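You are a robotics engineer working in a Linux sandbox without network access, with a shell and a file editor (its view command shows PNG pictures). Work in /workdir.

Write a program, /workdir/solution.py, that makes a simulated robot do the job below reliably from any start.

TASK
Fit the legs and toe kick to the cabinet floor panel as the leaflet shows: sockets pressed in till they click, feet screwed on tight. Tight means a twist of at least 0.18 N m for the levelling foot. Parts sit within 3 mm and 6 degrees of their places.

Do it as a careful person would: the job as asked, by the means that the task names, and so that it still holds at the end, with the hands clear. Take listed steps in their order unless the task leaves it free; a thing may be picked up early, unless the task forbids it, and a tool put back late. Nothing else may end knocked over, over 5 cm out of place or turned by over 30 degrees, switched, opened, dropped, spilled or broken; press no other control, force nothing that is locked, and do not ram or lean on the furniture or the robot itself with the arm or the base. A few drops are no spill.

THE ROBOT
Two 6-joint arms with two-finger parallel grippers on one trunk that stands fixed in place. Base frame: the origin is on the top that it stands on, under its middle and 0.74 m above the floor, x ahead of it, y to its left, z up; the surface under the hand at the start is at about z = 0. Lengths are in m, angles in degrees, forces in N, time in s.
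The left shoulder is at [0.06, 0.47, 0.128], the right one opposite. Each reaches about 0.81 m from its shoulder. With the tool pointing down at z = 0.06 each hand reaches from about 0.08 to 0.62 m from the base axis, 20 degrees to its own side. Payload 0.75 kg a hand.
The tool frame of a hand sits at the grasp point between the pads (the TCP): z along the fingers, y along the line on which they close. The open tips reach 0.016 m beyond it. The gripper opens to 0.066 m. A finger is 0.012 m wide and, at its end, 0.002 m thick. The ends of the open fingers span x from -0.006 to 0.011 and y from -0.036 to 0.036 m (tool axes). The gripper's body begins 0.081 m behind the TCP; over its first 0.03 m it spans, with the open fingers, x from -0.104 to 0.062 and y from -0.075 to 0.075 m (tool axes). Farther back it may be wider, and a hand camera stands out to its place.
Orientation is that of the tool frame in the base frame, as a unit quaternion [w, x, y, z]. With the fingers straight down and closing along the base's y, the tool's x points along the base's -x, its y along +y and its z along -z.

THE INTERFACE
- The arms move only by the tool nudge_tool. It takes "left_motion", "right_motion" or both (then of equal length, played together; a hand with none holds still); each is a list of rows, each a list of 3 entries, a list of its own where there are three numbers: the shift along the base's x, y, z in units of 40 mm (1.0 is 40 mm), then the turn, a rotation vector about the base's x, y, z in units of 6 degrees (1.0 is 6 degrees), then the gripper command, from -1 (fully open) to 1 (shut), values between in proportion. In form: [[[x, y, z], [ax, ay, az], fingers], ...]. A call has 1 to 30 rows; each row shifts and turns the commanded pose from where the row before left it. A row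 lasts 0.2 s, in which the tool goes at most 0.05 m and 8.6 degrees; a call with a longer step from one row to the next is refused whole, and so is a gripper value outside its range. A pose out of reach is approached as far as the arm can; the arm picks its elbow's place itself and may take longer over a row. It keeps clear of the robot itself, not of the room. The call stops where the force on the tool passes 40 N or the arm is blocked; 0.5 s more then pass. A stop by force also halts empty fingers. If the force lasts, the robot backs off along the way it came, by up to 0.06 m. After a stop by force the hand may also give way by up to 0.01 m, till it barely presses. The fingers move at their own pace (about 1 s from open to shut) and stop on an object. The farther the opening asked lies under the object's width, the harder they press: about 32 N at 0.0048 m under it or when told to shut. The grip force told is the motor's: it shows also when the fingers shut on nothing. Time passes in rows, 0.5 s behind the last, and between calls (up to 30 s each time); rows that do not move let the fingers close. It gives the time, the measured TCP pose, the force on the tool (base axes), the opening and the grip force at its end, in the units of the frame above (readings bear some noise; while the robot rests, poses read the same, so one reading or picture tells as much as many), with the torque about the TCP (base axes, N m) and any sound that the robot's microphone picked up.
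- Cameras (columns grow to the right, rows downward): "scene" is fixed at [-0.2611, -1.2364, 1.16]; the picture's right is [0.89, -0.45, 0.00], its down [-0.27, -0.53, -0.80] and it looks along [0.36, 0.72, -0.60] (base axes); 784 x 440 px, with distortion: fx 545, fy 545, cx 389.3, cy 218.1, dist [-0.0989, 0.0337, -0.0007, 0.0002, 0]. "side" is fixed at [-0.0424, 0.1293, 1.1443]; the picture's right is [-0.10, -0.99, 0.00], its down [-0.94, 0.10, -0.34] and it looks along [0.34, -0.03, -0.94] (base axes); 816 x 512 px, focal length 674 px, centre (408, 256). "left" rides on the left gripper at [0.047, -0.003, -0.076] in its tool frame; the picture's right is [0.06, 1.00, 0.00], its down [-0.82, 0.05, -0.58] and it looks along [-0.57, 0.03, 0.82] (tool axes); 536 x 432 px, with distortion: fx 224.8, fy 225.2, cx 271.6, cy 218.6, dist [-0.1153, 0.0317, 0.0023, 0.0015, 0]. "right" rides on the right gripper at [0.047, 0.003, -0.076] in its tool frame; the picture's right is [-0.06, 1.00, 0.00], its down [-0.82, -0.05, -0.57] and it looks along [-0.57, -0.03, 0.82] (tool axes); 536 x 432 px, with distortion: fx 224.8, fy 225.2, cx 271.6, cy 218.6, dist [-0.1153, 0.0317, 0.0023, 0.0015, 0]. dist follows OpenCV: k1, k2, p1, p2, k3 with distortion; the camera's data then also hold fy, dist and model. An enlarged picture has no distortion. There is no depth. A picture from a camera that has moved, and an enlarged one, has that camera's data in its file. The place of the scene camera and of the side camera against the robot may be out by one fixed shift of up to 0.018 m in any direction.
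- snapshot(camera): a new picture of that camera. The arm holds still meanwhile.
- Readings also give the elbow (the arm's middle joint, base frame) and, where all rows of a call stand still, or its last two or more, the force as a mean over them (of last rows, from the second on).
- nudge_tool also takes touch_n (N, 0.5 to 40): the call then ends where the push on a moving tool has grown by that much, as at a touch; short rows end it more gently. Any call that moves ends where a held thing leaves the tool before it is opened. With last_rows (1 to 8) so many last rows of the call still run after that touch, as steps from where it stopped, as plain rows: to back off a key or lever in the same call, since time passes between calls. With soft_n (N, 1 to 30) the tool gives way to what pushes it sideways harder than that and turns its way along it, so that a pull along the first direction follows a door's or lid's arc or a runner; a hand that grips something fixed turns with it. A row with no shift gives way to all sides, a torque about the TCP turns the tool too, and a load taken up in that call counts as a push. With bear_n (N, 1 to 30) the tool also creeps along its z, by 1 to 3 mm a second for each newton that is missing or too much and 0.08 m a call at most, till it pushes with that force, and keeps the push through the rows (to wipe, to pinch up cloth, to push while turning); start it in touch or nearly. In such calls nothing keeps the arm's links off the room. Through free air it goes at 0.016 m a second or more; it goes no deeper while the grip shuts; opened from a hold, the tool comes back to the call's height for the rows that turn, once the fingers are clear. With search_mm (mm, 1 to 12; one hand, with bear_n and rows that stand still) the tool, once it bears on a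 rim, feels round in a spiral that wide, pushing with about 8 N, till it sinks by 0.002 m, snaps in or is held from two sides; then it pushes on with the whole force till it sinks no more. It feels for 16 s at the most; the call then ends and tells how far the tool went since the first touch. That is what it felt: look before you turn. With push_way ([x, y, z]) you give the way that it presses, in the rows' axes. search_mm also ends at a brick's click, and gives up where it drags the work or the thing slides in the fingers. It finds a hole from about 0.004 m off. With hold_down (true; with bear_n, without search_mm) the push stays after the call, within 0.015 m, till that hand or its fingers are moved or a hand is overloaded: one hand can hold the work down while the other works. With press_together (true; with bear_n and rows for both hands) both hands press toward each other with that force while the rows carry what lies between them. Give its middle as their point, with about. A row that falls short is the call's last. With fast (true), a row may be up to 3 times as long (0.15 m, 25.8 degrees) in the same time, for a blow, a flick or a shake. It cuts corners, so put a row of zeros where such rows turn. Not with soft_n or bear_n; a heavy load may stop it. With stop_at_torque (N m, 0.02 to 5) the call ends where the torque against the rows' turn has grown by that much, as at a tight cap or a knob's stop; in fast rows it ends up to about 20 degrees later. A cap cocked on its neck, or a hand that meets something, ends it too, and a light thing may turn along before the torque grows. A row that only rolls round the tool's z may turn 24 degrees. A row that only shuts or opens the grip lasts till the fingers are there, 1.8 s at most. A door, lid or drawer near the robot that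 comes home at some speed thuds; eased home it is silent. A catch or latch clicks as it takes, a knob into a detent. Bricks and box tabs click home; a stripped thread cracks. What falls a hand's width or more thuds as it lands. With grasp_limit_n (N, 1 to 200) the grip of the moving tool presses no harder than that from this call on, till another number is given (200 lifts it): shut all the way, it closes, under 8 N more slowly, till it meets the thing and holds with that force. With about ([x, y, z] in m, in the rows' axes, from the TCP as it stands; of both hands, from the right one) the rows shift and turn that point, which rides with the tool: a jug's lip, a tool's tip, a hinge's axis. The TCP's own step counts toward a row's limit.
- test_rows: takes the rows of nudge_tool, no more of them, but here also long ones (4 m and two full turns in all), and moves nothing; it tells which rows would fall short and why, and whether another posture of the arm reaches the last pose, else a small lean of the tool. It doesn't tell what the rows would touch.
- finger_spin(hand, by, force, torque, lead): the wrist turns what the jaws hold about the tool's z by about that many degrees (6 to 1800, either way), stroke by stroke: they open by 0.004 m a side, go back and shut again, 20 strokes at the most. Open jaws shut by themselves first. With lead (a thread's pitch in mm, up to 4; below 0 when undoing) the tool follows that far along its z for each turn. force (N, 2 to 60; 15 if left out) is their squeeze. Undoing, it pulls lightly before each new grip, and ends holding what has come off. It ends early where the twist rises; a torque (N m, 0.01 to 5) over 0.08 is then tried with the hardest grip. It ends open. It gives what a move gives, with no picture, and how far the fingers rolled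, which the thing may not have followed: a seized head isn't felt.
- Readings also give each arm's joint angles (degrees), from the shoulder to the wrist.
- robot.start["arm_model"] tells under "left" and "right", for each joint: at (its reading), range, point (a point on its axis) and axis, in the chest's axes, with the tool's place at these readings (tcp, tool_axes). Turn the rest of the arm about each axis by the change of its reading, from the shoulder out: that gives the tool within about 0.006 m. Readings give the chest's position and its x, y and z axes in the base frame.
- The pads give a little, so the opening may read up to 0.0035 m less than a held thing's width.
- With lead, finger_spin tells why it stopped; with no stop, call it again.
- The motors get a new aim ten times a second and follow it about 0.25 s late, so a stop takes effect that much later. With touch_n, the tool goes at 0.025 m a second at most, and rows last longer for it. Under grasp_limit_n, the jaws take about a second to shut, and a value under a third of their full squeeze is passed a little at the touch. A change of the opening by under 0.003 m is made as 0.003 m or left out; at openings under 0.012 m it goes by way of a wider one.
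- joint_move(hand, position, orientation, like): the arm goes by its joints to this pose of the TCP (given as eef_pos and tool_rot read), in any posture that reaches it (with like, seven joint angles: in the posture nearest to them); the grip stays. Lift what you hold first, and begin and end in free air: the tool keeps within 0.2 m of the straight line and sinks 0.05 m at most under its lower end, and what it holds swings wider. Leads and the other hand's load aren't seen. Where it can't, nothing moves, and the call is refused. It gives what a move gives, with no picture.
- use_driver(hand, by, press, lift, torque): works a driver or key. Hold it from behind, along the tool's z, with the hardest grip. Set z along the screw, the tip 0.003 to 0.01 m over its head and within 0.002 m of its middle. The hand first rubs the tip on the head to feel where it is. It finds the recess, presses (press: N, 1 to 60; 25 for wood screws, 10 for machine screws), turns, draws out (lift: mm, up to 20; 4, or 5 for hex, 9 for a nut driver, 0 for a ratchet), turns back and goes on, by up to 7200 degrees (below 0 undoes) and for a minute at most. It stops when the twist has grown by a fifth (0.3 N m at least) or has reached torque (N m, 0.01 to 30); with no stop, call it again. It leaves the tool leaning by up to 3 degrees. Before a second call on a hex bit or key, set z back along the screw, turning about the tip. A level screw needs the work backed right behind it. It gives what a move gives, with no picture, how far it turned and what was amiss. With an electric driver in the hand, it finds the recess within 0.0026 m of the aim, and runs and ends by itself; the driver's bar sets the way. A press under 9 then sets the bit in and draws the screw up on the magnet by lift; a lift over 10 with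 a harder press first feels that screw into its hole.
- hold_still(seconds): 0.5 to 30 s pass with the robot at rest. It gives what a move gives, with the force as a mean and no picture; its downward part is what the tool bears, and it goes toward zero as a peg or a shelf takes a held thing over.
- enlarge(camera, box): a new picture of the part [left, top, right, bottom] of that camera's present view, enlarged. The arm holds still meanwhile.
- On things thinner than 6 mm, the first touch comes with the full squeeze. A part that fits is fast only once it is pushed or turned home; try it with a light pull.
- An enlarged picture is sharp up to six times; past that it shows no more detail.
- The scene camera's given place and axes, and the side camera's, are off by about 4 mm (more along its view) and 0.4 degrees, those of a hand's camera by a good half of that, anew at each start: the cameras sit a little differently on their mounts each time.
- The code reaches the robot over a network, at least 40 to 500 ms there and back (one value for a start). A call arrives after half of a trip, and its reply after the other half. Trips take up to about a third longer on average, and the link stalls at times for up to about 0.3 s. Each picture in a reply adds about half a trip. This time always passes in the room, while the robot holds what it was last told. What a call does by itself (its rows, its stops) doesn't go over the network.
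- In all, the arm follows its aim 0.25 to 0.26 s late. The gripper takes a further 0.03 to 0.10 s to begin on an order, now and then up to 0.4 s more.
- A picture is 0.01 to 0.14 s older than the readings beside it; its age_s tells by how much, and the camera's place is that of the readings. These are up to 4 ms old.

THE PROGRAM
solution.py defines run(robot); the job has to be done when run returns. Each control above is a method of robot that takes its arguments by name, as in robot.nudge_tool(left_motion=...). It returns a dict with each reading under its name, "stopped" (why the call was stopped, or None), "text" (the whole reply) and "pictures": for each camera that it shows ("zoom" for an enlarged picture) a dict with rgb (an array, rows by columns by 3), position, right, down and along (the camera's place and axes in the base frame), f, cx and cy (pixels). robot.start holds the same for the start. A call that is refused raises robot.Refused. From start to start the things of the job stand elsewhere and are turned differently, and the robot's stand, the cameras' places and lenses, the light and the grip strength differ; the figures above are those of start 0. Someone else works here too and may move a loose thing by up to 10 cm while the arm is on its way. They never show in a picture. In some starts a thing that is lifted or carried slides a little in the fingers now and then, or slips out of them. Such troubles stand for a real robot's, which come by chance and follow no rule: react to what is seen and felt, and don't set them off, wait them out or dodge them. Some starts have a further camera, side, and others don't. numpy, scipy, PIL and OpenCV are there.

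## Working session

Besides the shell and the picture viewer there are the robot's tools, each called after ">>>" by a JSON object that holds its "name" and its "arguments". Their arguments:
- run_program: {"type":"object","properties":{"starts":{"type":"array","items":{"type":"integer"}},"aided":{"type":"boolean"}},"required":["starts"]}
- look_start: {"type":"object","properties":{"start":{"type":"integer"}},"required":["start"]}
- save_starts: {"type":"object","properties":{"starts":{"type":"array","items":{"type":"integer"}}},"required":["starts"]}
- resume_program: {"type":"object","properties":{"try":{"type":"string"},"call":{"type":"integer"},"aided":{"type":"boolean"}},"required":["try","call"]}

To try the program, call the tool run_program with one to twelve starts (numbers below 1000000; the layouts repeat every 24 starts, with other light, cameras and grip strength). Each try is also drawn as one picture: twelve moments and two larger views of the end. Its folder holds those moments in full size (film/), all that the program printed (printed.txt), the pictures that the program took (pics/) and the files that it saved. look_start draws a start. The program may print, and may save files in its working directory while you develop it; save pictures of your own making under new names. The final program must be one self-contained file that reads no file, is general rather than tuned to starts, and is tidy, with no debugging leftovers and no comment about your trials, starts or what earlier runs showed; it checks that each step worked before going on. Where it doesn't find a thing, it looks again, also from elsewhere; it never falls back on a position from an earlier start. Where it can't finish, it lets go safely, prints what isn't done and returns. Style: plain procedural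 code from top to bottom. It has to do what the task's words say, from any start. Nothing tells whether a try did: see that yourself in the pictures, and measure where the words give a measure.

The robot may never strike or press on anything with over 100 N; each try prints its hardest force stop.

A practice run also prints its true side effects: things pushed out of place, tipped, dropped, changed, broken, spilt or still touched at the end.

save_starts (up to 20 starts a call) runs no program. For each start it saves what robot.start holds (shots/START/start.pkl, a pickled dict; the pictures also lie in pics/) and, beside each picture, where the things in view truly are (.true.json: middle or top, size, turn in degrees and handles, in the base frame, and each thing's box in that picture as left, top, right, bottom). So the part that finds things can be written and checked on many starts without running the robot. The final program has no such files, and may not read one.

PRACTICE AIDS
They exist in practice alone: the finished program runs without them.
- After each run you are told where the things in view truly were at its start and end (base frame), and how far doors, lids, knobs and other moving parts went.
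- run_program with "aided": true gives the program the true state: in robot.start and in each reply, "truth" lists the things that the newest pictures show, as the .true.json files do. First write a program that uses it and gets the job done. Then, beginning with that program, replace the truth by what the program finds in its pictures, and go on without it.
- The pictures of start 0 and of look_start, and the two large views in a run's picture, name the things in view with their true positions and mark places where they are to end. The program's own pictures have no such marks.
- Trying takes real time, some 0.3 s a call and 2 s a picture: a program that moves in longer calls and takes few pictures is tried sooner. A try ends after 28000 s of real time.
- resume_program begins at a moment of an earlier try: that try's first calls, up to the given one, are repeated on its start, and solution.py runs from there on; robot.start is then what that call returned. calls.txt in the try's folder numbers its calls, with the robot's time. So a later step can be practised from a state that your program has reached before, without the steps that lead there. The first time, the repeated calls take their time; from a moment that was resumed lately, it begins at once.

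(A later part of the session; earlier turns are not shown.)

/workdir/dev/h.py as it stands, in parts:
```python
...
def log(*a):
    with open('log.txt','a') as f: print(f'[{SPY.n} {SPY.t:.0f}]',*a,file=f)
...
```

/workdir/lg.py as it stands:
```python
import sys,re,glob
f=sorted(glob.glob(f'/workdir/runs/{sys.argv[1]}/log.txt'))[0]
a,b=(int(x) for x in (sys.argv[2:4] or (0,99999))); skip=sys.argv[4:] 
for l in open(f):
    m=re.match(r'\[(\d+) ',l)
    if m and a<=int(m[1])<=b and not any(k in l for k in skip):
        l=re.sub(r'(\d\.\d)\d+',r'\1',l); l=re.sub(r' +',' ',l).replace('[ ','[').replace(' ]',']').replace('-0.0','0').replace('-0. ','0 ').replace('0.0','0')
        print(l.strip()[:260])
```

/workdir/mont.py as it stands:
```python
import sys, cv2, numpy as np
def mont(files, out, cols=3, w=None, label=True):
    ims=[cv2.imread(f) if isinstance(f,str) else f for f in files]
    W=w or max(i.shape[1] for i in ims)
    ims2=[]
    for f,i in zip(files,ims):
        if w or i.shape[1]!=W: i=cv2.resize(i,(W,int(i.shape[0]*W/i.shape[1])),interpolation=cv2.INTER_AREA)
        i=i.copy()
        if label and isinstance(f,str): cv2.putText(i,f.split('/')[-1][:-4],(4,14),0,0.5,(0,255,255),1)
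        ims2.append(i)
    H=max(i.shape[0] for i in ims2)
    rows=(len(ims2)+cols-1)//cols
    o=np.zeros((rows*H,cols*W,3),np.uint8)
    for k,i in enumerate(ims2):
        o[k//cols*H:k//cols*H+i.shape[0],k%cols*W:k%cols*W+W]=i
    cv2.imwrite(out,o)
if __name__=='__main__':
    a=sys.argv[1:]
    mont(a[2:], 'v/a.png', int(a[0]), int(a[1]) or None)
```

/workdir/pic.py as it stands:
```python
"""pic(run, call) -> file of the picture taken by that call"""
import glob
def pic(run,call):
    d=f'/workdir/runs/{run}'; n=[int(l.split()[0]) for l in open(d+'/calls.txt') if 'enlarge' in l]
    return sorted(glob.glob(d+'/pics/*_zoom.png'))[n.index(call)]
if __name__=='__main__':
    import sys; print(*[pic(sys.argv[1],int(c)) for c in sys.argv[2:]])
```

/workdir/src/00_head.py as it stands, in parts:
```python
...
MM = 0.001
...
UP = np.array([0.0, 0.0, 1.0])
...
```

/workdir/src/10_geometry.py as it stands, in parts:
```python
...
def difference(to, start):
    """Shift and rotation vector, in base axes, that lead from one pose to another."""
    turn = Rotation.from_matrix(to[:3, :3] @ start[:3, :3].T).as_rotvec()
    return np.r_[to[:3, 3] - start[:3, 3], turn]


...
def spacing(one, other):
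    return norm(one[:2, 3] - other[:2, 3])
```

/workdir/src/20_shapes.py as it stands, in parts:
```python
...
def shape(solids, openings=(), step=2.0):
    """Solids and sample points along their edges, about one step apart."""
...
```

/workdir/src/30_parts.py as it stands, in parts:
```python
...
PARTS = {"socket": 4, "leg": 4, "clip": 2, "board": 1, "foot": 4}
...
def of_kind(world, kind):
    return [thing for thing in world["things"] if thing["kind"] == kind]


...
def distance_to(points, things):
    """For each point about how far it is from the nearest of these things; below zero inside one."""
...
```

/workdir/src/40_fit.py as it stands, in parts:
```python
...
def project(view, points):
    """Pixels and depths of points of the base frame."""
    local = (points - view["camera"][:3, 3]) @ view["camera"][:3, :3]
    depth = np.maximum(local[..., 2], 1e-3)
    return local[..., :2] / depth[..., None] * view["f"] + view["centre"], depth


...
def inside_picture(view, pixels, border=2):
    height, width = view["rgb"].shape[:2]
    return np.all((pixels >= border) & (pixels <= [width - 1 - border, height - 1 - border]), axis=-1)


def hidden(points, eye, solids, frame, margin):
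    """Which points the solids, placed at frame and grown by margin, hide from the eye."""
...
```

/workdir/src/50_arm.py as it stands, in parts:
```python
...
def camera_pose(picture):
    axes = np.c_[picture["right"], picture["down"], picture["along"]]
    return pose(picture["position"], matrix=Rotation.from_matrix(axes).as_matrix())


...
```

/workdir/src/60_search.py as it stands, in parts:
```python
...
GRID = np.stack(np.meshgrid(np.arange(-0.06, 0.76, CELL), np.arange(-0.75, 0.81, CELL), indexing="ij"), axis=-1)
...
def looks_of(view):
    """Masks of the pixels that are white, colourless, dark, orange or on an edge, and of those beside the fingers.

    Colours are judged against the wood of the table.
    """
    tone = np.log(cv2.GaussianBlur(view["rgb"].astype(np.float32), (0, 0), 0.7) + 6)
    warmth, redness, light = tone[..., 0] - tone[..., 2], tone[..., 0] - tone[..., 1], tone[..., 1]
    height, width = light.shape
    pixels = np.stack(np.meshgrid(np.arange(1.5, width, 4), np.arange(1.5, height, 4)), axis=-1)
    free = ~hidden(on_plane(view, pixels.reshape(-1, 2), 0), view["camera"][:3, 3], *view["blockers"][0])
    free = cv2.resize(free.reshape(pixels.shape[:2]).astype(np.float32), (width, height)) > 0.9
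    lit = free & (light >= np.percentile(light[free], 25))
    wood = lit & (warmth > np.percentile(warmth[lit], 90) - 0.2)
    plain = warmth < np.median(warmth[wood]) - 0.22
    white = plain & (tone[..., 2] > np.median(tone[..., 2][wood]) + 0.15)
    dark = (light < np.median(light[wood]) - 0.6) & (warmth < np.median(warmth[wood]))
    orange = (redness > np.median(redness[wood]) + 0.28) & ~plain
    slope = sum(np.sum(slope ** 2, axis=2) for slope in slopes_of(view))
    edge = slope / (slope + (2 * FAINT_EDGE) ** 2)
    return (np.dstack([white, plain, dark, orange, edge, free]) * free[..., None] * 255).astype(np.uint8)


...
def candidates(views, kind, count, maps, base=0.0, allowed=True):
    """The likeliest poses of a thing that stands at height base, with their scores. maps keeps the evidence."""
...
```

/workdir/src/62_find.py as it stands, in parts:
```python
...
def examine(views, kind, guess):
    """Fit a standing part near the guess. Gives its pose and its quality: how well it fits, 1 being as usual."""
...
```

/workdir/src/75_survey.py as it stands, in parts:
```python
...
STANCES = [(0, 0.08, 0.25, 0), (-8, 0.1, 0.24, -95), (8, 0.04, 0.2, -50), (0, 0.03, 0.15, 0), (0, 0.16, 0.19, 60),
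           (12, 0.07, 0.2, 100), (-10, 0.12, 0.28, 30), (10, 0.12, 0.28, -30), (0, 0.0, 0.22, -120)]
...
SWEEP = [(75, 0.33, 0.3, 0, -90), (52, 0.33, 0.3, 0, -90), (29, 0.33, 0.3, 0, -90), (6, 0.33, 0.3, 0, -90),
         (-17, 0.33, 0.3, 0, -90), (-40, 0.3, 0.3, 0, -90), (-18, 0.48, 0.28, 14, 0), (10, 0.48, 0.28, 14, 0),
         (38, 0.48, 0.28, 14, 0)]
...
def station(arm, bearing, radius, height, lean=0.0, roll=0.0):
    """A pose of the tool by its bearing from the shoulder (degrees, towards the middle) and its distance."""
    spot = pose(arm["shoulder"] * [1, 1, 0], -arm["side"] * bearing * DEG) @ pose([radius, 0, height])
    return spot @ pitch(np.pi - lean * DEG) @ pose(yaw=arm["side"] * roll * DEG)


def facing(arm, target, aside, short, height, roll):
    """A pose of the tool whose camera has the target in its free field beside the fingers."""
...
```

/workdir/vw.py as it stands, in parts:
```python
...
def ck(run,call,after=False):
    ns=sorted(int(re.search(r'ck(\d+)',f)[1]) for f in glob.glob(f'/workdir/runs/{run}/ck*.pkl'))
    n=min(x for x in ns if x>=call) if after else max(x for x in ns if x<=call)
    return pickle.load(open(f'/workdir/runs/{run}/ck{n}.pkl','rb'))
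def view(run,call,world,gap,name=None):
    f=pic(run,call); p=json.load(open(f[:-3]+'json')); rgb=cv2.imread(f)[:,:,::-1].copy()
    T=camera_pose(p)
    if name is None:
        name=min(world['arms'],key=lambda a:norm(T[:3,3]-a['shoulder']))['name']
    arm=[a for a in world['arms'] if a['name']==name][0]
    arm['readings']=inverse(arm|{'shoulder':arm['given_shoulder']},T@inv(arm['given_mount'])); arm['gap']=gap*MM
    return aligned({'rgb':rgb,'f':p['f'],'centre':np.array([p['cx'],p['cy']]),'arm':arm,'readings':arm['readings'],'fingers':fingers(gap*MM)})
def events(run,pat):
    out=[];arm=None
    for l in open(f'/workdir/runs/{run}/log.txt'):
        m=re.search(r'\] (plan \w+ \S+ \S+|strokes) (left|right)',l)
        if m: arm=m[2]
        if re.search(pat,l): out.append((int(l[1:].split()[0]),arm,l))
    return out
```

```bash
cd /workdir; cat > mv.py <<'E'
import pickle,sys,numpy as np
np.set_printoptions(suppress=True,precision=2,linewidth=200)
M=pickle.load(open(f'runs/{sys.argv[1]}/moves.pkl','rb')); a,b=map(int,sys.argv[2:4]); D=np.pi/180
for n,arm,q0,p0,path,p1,q1,F,load in M:
    if a<=n<=b: print(n,arm[0],'want',(path[-1]-q0)[:3]/D,'got',(q1-q0)[:3]/D,'play',p0[:3]/D,'->',p1[:3]/D,'F',F,len(path))
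E
python mv.py 030_start34 428 436; python mv.py 030_start34 775 793;  python mv.py 030_start25 191 200; python mont.py 3 500 runs/030_start31/o367_held.png runs/030_start31/o447_held.png runs/030_start31/o454_left.png
```

```text
428 l want [  8.82  26.86 -78.92] got [  8.7   27.74 -79.84] play [0.3  0.55 0.38] -> [ 0.3   0.55 -0.38] F [10.8, -9.7, 5.7] 11
430 l want [-0.14 -3.87 14.09] got [-0.3  -3.97 14.25] play [ 0.3   0.55 -0.38] -> [-0.3  -0.55  0.38] F [14.7, -16.1, 3.6] 3
433 l want [-0.03 -0.26  2.47] got [-0.23 -1.29  4.27] play [-0.15 -0.55  0.38] -> [-0.15 -0.55  0.38] F [14.4, -16.8, 2.6] 1
434 l want [ 0.2   1.03 -1.8 ] got [-0.02 -0.01 -2.52] play [0.06 0.48 0.38] -> [ 0.3   0.55 -0.38] F [-11.8, 14.1, -5.1] 1
435 l want [15.01 -7.93  6.87] got [14.93 -7.63  6.9 ] play [ 0.3   0.55 -0.38] -> [ 0.3  -0.55  0.38] F [4.9, -10.1, 1.8] 6
436 l want [ 0.08  3.08 19.69] got [ 0.05  2.53 20.09] play [ 0.3  -0.55  0.38] -> [0.3  0.55 0.38] F [2.1, -1.2, 4.1] 8
775 l want [-0.56  0.4  -0.13] got [-0.84  0.63 -0.26] play [ 0.04  0.55 -0.38] -> [-0.3  -0.55  0.38] F [13.3, -16.2, 4.5] 5
777 l want [ 0.18 -1.49  8.32] got [-0.11 -2.46 10.16] play [-0.02 -0.55  0.38] -> [ 0.3  -0.55  0.38] F [13.8, -15.1, 2.6] 2
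778 l want [ 0.3   0.97 -1.84] got [ 0.1  -0.03 -2.33] play [0.3  0.42 0.38] -> [ 0.3   0.55 -0.38] F [-9.9, 12.0, -4.2] 1
779 l want [  1.16 -24.3   27.35] got [  1.53 -23.99  26.88] play [ 0.3   0.55 -0.38] -> [ 0.3  -0.55  0.38] F [9.3, -9.9, 3.6] 6
781 l want [-17.36  -7.1   15.93] got [-17.06  -7.68  16.61] play [-0.07 -0.55  0.38] -> [-0.3  -0.55  0.38] F [10.5, -7.6, 2.0] 5
784 l want [32.95 -0.83  2.24] got [33.15 -0.55  1.76] play [-0.3  -0.55  0.38] -> [ 0.3  -0.55  0.38] F [3.5, -4.6, -0.5] 5
786 l want [-17.89  33.62 -51.36] got [-18.16  33.34 -49.97] play [ 0.09 -0.55  0.38] -> [-0.3  -0.55  0.38] F [10.6, -11.5, 1.6] 5
788 l want [ 0.1  -1.02  6.79] got [-0.1  -1.2   6.86] play [-0.04 -0.55  0.38] -> [ 0.3  -0.55  0.38] F [15.2, -15.5, 2.9] 2
789 l want [0. 0. 0.] got [ 0.12 -0.04  0.03] play [ 0.3  -0.36  0.38] -> [ 0.3  -0.36  0.38] F [12.2, -13.7, 2.4] 1
790 l want [  3.24   6.22 -10.89] got [  3.52   5.87 -11.16] play [ 0.18 -0.32  0.35] -> [ 0.3   0.55 -0.38] F [-11.5, 15.9, -4.5] 9
791 l want [-0.28  0.35  0.27] got [-0.02  0.13  0.58] play [ 0.02  0.55 -0.38] -> [-0.3   0.55  0.38] F [2.1, -3.0, 4.5] 1
792 l want [0. 0. 0.] got [ 0.03  0.23 -0.03] play [-0.3   0.55  0.07] -> [-0.3   0.55  0.07] F [-2.4, 2.2, 0.9] 1
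191 r want [ 39.12   1.34 -34.57] got [ 39.4    1.79 -35.72] play [-0.3   0.55  0.38] -> [ 0.3   0.55 -0.38] F [-6.6, -15.1, -8.2] 11
193 r want [-0.33 -0.79 22.7 ] got [-0.4   0.14 21.64] play [ 0.02  0.11 -0.38] -> [-0.3   0.55  0.38] F [0.1, 1.9, 3.4] 7
196 r want [-0.08 -2.24  4.51] got [-0.29 -0.93  4.56] play [-0.23 -0.38  0.38] -> [-0.3  -0.55  0.38] F [5.9, 18.9, 0.3] 1
197 r want [-17.36 -14.66  -0.28] got [-17.51 -14.32  -1.15] play [-0.09 -0.55  0.38] -> [-0.3  -0.55  0.38] F [9.9, 12.2, 5.4] 10
198 r want [ 0.15  2.04 26.06] got [ 0.06  1.8  26.22] play [-0.15 -0.55  0.38] -> [-0.15  0.55  0.38] F [1.5, 0.9, 3.0] 9
200 r want [0.08 1.1  0.45] got [-0.   1.1  0.5] play [-0.06  0.55  0.38] -> [0.3  0.55 0.38] F [1.0, 0.7, 3.0] 1
```

View /workdir/v/a.png

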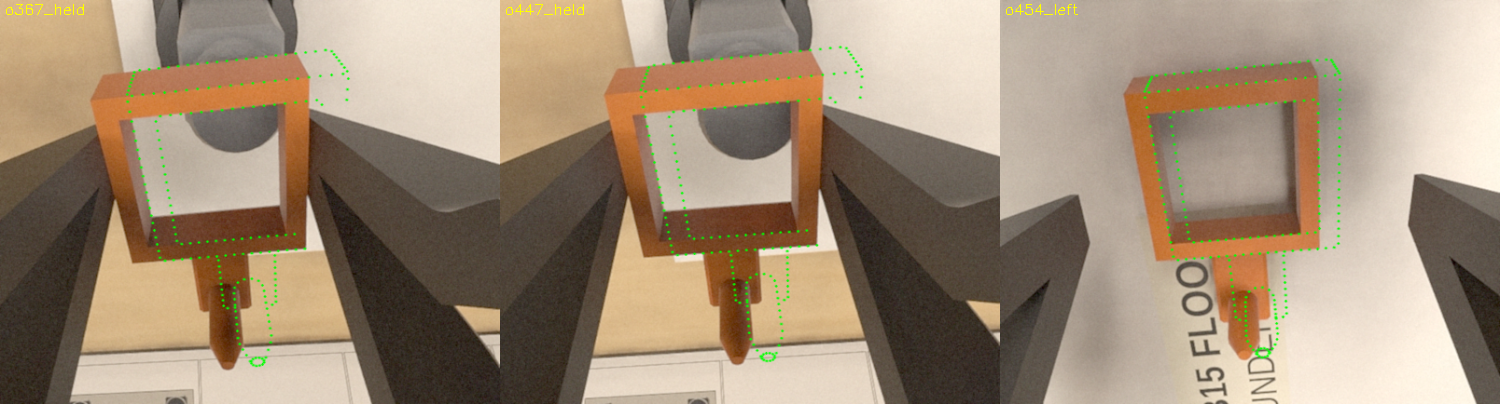

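```bash
cd /workdir; cat > q1.py <<'E'
import glob,re,collections,numpy as np,sys
Q=collections.defaultdict(list)
for f in sorted(glob.glob(f'runs/{sys.argv[1]}_*/log.txt')):
    kind=None
    for l in open(f):
        m=re.search(r'\] plan (\w+)',l)
        if m: kind=m[1]
        m=re.search(r'   (seen|load|left) (?:[a-z]+ )?([\d.]+) \[(.*?)\]',l)
        if m: Q[kind,m[1]].append((float(m[2]),f.split('start')[1][:-8],l.split()[0][1:],np.array(m[3].split(),float)))
for k,v in sorted(Q.items()):
    q=np.array([x[0] for x in v]); print(k,len(v),np.percentile(q,[5,25,50,95]).round(2),[x[:3] for x in sorted(v,key=lambda x:x[0])[:3]])
print('large changes in hand')
for k,v in sorted(Q.items()):
    if k[1]=='load':
        for x in v:
            if np.linalg.norm(x[3][:3])>4 or np.abs(x[3][3:5]).max()>3: print(k[0],*x)
E
python q1.py 030; python lg.py 030_start33 294 327 checkpoint found | cut -c1-220 | head -24
```

```text
('board', 'left') 19 [0.92 1.03 1.08 1.29] [(0.86, '27', '490'), (0.93, '33', '495'), (0.95, '25', '435')]
('board', 'load') 20 [0.98 1.08 1.12 1.36] [(0.92, '27', '480'), (0.98, '27', '499'), (1.04, '26', '451')]
('board', 'seen') 23 [0.78 0.98 1.06 1.2 ] [(0.72, '44', '467'), (0.77, '27', '448'), (0.84, '27', '493')]
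('clip', 'left') 34 [1.29 1.38 1.46 1.55] [(0.79, '31', '454'), (1.25, '31', '489'), (1.31, '30', '421')]
('clip', 'load') 38 [0.69 1.41 1.43 1.47] [(0.67, '31', '447'), (0.67, '31', '450'), (0.69, '31', '367')]
('clip', 'seen') 34 [1.36 1.41 1.47 1.52] [(0.77, '43', '293'), (1.33, '30', '390'), (1.38, '31', '341')]
('foot', 'left') 118 [0.79 0.83 0.87 0.95] [(0.68, '35', '691'), (0.76, '27', '630'), (0.77, '34', '554')]
('foot', 'load') 70 [0.89 0.94 0.99 1.05] [(0.85, '25', '445'), (0.88, '26', '612'), (0.88, '34', '758')]
('foot', 'seen') 120 [0.77 0.83 0.88 0.99] [(0.01, '44', '614'), (0.74, '25', '559'), (0.74, '33', '498')]
('leg', 'left') 65 [1.07 1.12 1.18 1.3 ] [(1.04, '27', '253'), (1.04, '44', '375'), (1.05, '34', '272')]
('leg', 'load') 66 [1.05 1.14 1.21 1.3 ] [(1.01, '26', '232'), (1.01, '27', '290'), (1.03, '34', '248')]
('leg', 'seen') 69 [1.03 1.13 1.16 1.3 ] [(0.58, '27', '222'), (0.98, '34', '301'), (0.98, '43', '189')]
('socket', 'left') 59 [1.01 1.08 1.11 1.23] [(0.9, '27', '219'), (0.97, '27', '175'), (0.99, '41', '198')]
('socket', 'load') 59 [0.99 1.05 1.08 1.2 ] [(0.92, '27', '205'), (0.96, '27', '160'), (0.97, '26', '156')]
('socket', 'seen') 63 [0.92 1.04 1.09 1.19] [(0.02, '43', '88'), (0.03, '30', '113'), (0.06, '34', '64')]
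large changes in hand
board 1.12 27 484 [ 0.77 -1.99  2.89  4.45 -0.29 -0.14]
board 1.09 31 501 [ 1.2  -0.25 -4.84 -0.52 -0.01  0.26]
clip 1.37 27 422 [-0.52  1.59 -0.19  0.09  3.45  0.15]
clip 1.44 44 424 [-2.76 -2.68 -2.15 -3.26  0.05 -0.14]
leg 1.21 25 279 [-0.82 -0.83 -7.08 -0.12  1.03  0.09]
leg 1.25 26 302 [-2.21  2.56 -5.61  1.76  0.37 -0.07]
leg 1.05 31 176 [-0.39 -1.02 -7.86 -1.71 -0.01 -0.17]
[294 535] settle [0 1.4 -5.0] [0.2 -0.2 0] [0.3 0.5 0.3 0 0 0.2]
[295 536] settle [0 1.4 -4.9] [0.2 -0.2 0] [0.3 0.5 0.3 0 0 0.2]
[296 537] settle [0.1 1.4 -4.8] [0.2 -0.2 0] [0.3 0.5 0.3 0 0 0.2]
[297 538] settle [0.3 1.3 -4.6] [0.2 -0.2 0] [0.3 0.5 0.3 0 0 0.2]
[298 539] settle [0.4 1.3 -4.6] [0.2 -0.3 0] [0.3 0.5 0.3 0 0 0.2]
[299 540] lost leg [0.2 -0.4 0.]
[299 540] look again at [0.2 -0.4 0.]
[306 561] plan leg 8.7 5.6 right 8 [0.2 -0.4 0.] [0.1 0 0.]
[308 570] seen leg 1.1 [0 0.2 0.7 0 0 0.5]
[309 572] settle [1.7 -0.5 -14.8] [0.1 -0.3 0.2] [0 0.5 0.3 0 0 0.1]
[309 572] short: ["right hand out of reach, approached as far as the arm can: row 4 (row 4: the arm would meet the robot's body; short by 0 m and 0 degrees)", "right joints allow a turn about the tool's z of: [100, 0]"]
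[309 572] lost leg [0.2 -0.4 0.]
[309 572] look again at [0.2 -0.4 0.]
[316 594] plan leg 8.7 5.9 right 8 [0.2 -0.4 0.] [0.1 0 0.]
[319 608] seen leg 1.1 [0.2 -0.4 1.1 0 0. 0.1]
[320 610] settle [0.8 1.3 -7.7] [-0.1 0.2 0.3] [0.3 0.5 0.3 0 0 0.2]
[321 611] settle [0.8 1.4 -7.3] [-0.1 0.2 0.4] [0.3 0.5 0.3 0 0 0.2]
[322 612] settle [0.8 1.5 -7.2] [-0.1 0.2 0.4] [0.3 0.5 0.3 0 0 0.2]
[323 613] settle [0.5 1.4 -7.1] [-0.2 0.3 0.4] [0.3 0.5 0.3 0 0 0.2]
[324 614] settle [0.3 1.5 -6.9] [-0.1 0.4 0.4] [0.3 0.5 0.3 0 0 0.2]
[325 615] settle [0.5 1.6 -6.9] [-0.1 0.3 0.4] [0.3 0.5 0.3 0 0 0.2]
[326 616] lost leg [0.2 -0.4 0.]
[326 616] look again at [0.2 -0.4 0.]
```

```bash
cd /workdir; for s in 27 35 36 44; do echo == $s; grep -E 'found|look again|sweep' runs/030_start$s/log.txt | head -14 | sed -E 's/np.float64//g; s/found \[.*missing/found missing/' | cut -c1-120; done; grep -m1 found runs/030_start35/log.txt | sed -E "s/np.float64//g; s/[()']//g" | cut -c1-900;  grep -m1 found runs/030_start44/log.txt | sed -E "s/np.float64//g; s/[()']//g"| cut -c1-900; ls runs/030_start35/views* runs/030_start44/views*
```

```text
== 27
[65 143]   found missing ['leg']
[65 143] look again at [ 0.23 -0.55 -0.  ]
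[72 173]   found missing []
[222 407] look again at [ 0.16 -0.14 -0.  ]
[229 424]   found missing []
[448 757] look again at [0.38 0.39 0.  ]
[455 773]   found missing []
== 35
[62 149]   found missing ['leg']
[62 149] look again at [0.75 0.8  0.  ]
[70 181]   found missing ['leg']
[70 181] look again at [ 0.75 -0.74  0.  ]
[78 205]   found missing ['leg']
[78 205] sweep again
[116 291]   found missing []
== 36
[64 147]   found missing ['socket']
[64 147] look again at [ 0.33  0.58 -0.  ]
[72 178]   found missing []
== 44
[61 142]   found missing ['leg']
[61 142] look again at [ 0.76 -0.05  0.  ]
[68 171]   found missing ['leg']
[68 171] look again at [ 0.75 -0.67 -0.  ]
[75 191]   found missing ['leg']
[75 191] look again at [ 0.75  0.8  -0.  ]
[83 216]   found missing ['leg']
[83 216] look again at [ 0.75 -0.74 -0.  ]
[91 239]   found missing ['leg']
[91 239] sweep again
[130 324]   found missing ['leg']
[130 324] look again at [ 0.43 -0.12  0.02]
[137 344]   found missing []
[614 1191] look again at [ 0.28 -0.18 -0.  ]
[62 149]   found [board, 1.27, [0.371, 0.588, -0.0], socket, 1.12, [0.34, 0.447, -0.001], clip, 1.12, [0.522, 0.35, -0.002], foot, 1.12, [0.343, -0.336, -0.002], socket, 1.1, [0.24, 0.383, -0.0], board, 1.07, [0.342, 0.597, -0.001], socket, 1.07, [0.343, 0.325, -0.001], clip, 1.07, [0.457, 0.437, -0.0], foot, 1.07, [0.303, -0.236, -0.001], board, 1.06, [0.377, 0.585, 0.01], socket, 1.05, [0.451, 0.358, -0.002], foot, 1.04, [0.218, -0.273, -0.0], board, 1.02, [0.408, 0.577, 0.0], leg, 1.0, [0.157, 0.161, -0.0], foot, 1.0, [0.463, -0.192, -0.002], leg, 0.99, [0.099, 0.083, 0.001], foot, 0.89, [0.239, 0.383, -0.001], foot, 0.85, [0.451, 0.358, -0.002], foot, 0.82, [0.34, 0.446, -0.001], leg, 0.78, [0.038, -0.141, -0.0], foot, 0.73, [0.343, 0.325, -0.001],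 socket, 0.62, [0.303, -0.236, -0.001]] missing [leg]
[61 142]   found [board, 1.17, [0.381, 0.477, 0.009], socket, 1.15, [0.337, 0.585, -0.001], board, 1.14, [0.38, 0.478, 0.006], clip, 1.13, [0.506, 0.314, 0.0], socket, 1.12, [0.269, 0.271, -0.0], foot, 1.11, [0.361, -0.467, -0.0], clip, 1.08, [0.486, 0.401, 0.001], foot, 1.08, [0.384, -0.268, 0.0], foot, 1.07, [0.277, -0.179, -0.0], socket, 1.07, [0.145, 0.249, -0.0], leg, 1.04, [0.081, -0.266, -0.001], socket, 1.02, [0.396, 0.289, -0.001], foot, 1.02, [0.588, -0.176, 0.001], leg, 0.98, [0.145, -0.222, -0.0], board, 0.97, [0.424, 0.477, 0.011], foot, 0.95, [0.338, 0.585, -0.001], leg, 0.95, [0.2, -0.165, -0.0], board, 0.91, [0.333, 0.478, 0.009], foot, 0.85, [0.145, 0.249, -0.0], foot, 0.83, [0.269, 0.271, -0.001], foot, 0.77, [0.396, 0.289, -0.001], socket, 0.6, [0.384, -0.268, 0.0]] missing [leg]
runs/030_start35/views116.pkl
runs/030_start35/views70.pkl
runs/030_start35/views78.pkl
runs/030_start44/views130.pkl
runs/030_start44/views137.pkl
runs/030_start44/views621.pkl
runs/030_start44/views68.pkl
runs/030_start44/views75.pkl
runs/030_start44/views83.pkl
runs/030_start44/views91.pkl
```

```bash
cd /workdir; cat > sv.py <<'E'
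from vw import *
import os
def survey_views(run):
    n=events(run,'sightings')[0][0]; w=ck(run,n,True)
    calls=[int(l.split()[0]) for l in open(f'runs/{run}/calls.txt') if 'enlarge' in l and int(l.split()[0])<=n]
    V=[];name='left';prev=None
    for c in calls:
        T=camera_pose(json.load(open(pic(run,c)[:-3]+'json')))
        # the arm: left first, then right
        best=None
        for a in w['arms']:
            tool=T@inv(a['given_mount'])
            cand=[station(a,*p) for p in SWEEP]+[facing(a,w['panel']['pose'][:3,3],*s) for s in STANCES]
            d=min(norm(difference(tool,x)[:3])+.1*norm(difference(tool,x)[3:]) for x in cand)
            if best is None or d<best[0]: best=d,a['name']
        V.append(view(run,c,w,66,best[1]))
    return w,V
if __name__=='__main__':
    for d in sorted(glob.glob('runs/030_*')):
        run=os.path.basename(d); w,V=survey_views(run); pickle.dump((w,V),open(f'/tmp/sv_{run}.pkl','wb')); print(run,len(V),''.join(v['arm']['name'][0] for v in V))
E
python sv.py; cat > l1.py <<'E'
from vw import *
import mont
ims=[]
for run in ('030_start35','030_start44'):
    w,V=pickle.load(open(f'/tmp/sv_{run}.pkl','rb')); leg=max(of_kind(w,'leg'),key=lambda t:t['pose'][0,3]); c=leg['pose'][:3,3]+.044*UP
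    vs=[v for v in V if inside_picture(v,project(v,c)[0],20) and not hidden(c[None],v['camera'][:3,3],*v['blockers'][0])[0]]
    vs.sort(key=lambda v:-(v['camera'][2,3]-c[2])/norm(v['camera'][:3,3]-c)); print(len(vs),examine(V,'leg',leg['pose'])[1])
    for v in vs[:6]:
        u=project(v,c)[0]; ims.append(cv2.resize(cv2.getRectSubPix(v['rgb'][:,:,::-1].copy(),(130,130),tuple(u)),None,fx=2,fy=2))
mont.mont(ims,'v/a.png',6)
E
python l1.py
```

```text
030_start25 31 lllllllllllllllrrrrrrrrrrrrrrrr
030_start26 32 lllllllllllllllllrrrrrrrrrrrrrrr
030_start27 30 lllllllllllllllrrrrrrrrrrrrrrr
030_start30 29 lllllllllllllllrrrrrrrrrrrrrr
030_start31 29 lllllllllllllllrrrrrrrrrrrrrr
030_start33 29 llllllllllllllrrrrrrrrrrrrrrr
030_start34 29 lllllllllllllllrrrrrrrrrrrrrr
030_start35 29 lllllllllllllllrrrrrrrrrrrrrr
030_start36 30 lllllllllllllllrrrrrrrrrrrrrrr
030_start41 29 llllllllllllllrrrrrrrrrrrrrrr
030_start43 29 lllllllllllllllrrrrrrrrrrrrrr
030_start44 29 lllllllllllllllrrrrrrrrrrrrrr
12 0.9657705635490063
9 0.9318795512818782
```

View /workdir/v/a.png

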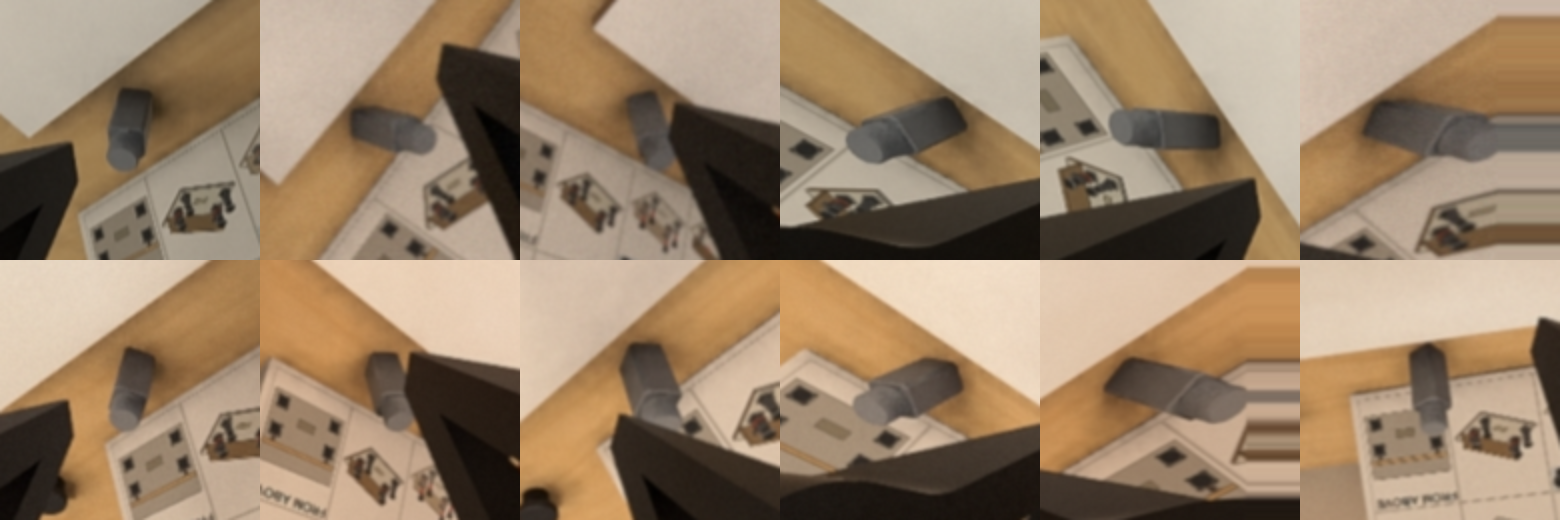

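```bash
cd /workdir; cat > l2.py <<'E'
from vw import *
import os,inspect
src=inspect.getsource(S.looks_of)
def variant(expr):
    exec(src.replace('np.dstack([white, plain,','np.dstack([white, '+expr+','),S.__dict__)
res={}
for d in sorted(glob.glob('runs/030_*')):
    run=os.path.basename(d); w,V=pickle.load(open(f'/tmp/sv_{run}.pkl','rb'))
    legs=of_kind(w,'leg'); fixed=[t for t in w['things'] if t['kind'] not in PARTS]
    cells = np.c_[GRID.reshape(-1, 2), np.full(GRID[..., 0].size, 9 * MM)]
    ok=(distance_to(cells+15*MM*UP,fixed)>5*MM)&(distance_to(cells,[w['panel']])>0)&(np.min([norm(cells-a['shoulder']*[1,1,0],axis=1) for a in w['arms']],axis=0)<.72)
    out=[]
    for expr in ('plain','plain&~white','plain&(light<np.median(light[wood]))','plain&(light<np.median(light[wood])-.15)','plain&(light<np.median(light[wood])+.1)'):
        variant(expr)
        for v in V: v.pop('looks',None)
        C=candidates(V,'leg',20,{},0.0,ok.reshape(GRID.shape[:2]))
        r=[next(((i,s,spacing(F,l['pose'])) for i,(F,s) in enumerate(C) if spacing(F,l['pose'])<12*MM),(99,0,0)) for l in legs]
        out.append(f"{max(x[0] for x in r):2d} {min(x[1] for x in r):.2f} {max(x[2] for x in r)/MM:2.0f} |")
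    print(run[-2:],*out)
E
time python l2.py
```

```text
25  3 0.82  4 |  7 0.77  8 |  3 0.82  4 |  3 0.82  4 |  3 0.82  4 |
26  3 0.84  6 |  7 0.77 10 |  3 0.84  6 |  3 0.80  8 |  3 0.84  6 |
27  3 0.82  8 | 16 0.73 10 |  3 0.84  8 |  3 0.84  8 |  3 0.83  8 |
30  3 0.81  6 |  4 0.78  7 |  3 0.82  6 |  4 0.78  7 |  3 0.81  6 |
31  6 0.76  6 | 99 0.00  4 |  3 0.79  6 | 15 0.73  9 |  3 0.77  6 |
33  5 0.78 10 |  5 0.78 10 |  5 0.78 10 |  6 0.78 10 |  5 0.78 10 |
34  3 0.82  5 |  3 0.79  9 |  3 0.83  5 |  3 0.80  6 |  3 0.82  5 |
35 10 0.76  6 |  5 0.78  7 |  3 0.80  6 |  3 0.80 10 |  4 0.78  6 |
36  3 0.85  6 | 10 0.75 10 |  3 0.85  6 |  6 0.77  7 |  3 0.85  6 |
41  5 0.80  5 | 10 0.77  9 |  5 0.80  5 |  5 0.80  5 |  5 0.80  5 |
43  3 0.82  8 | 12 0.74 11 |  3 0.82  8 |  5 0.78  8 |  3 0.82  8 |
44  5 0.76  7 |  4 0.77 10 |  3 0.80  7 |  3 0.80 10 |  3 0.77 10 |
real	1m34.923s
user	1m42.812s
sys	0m2.972s
```

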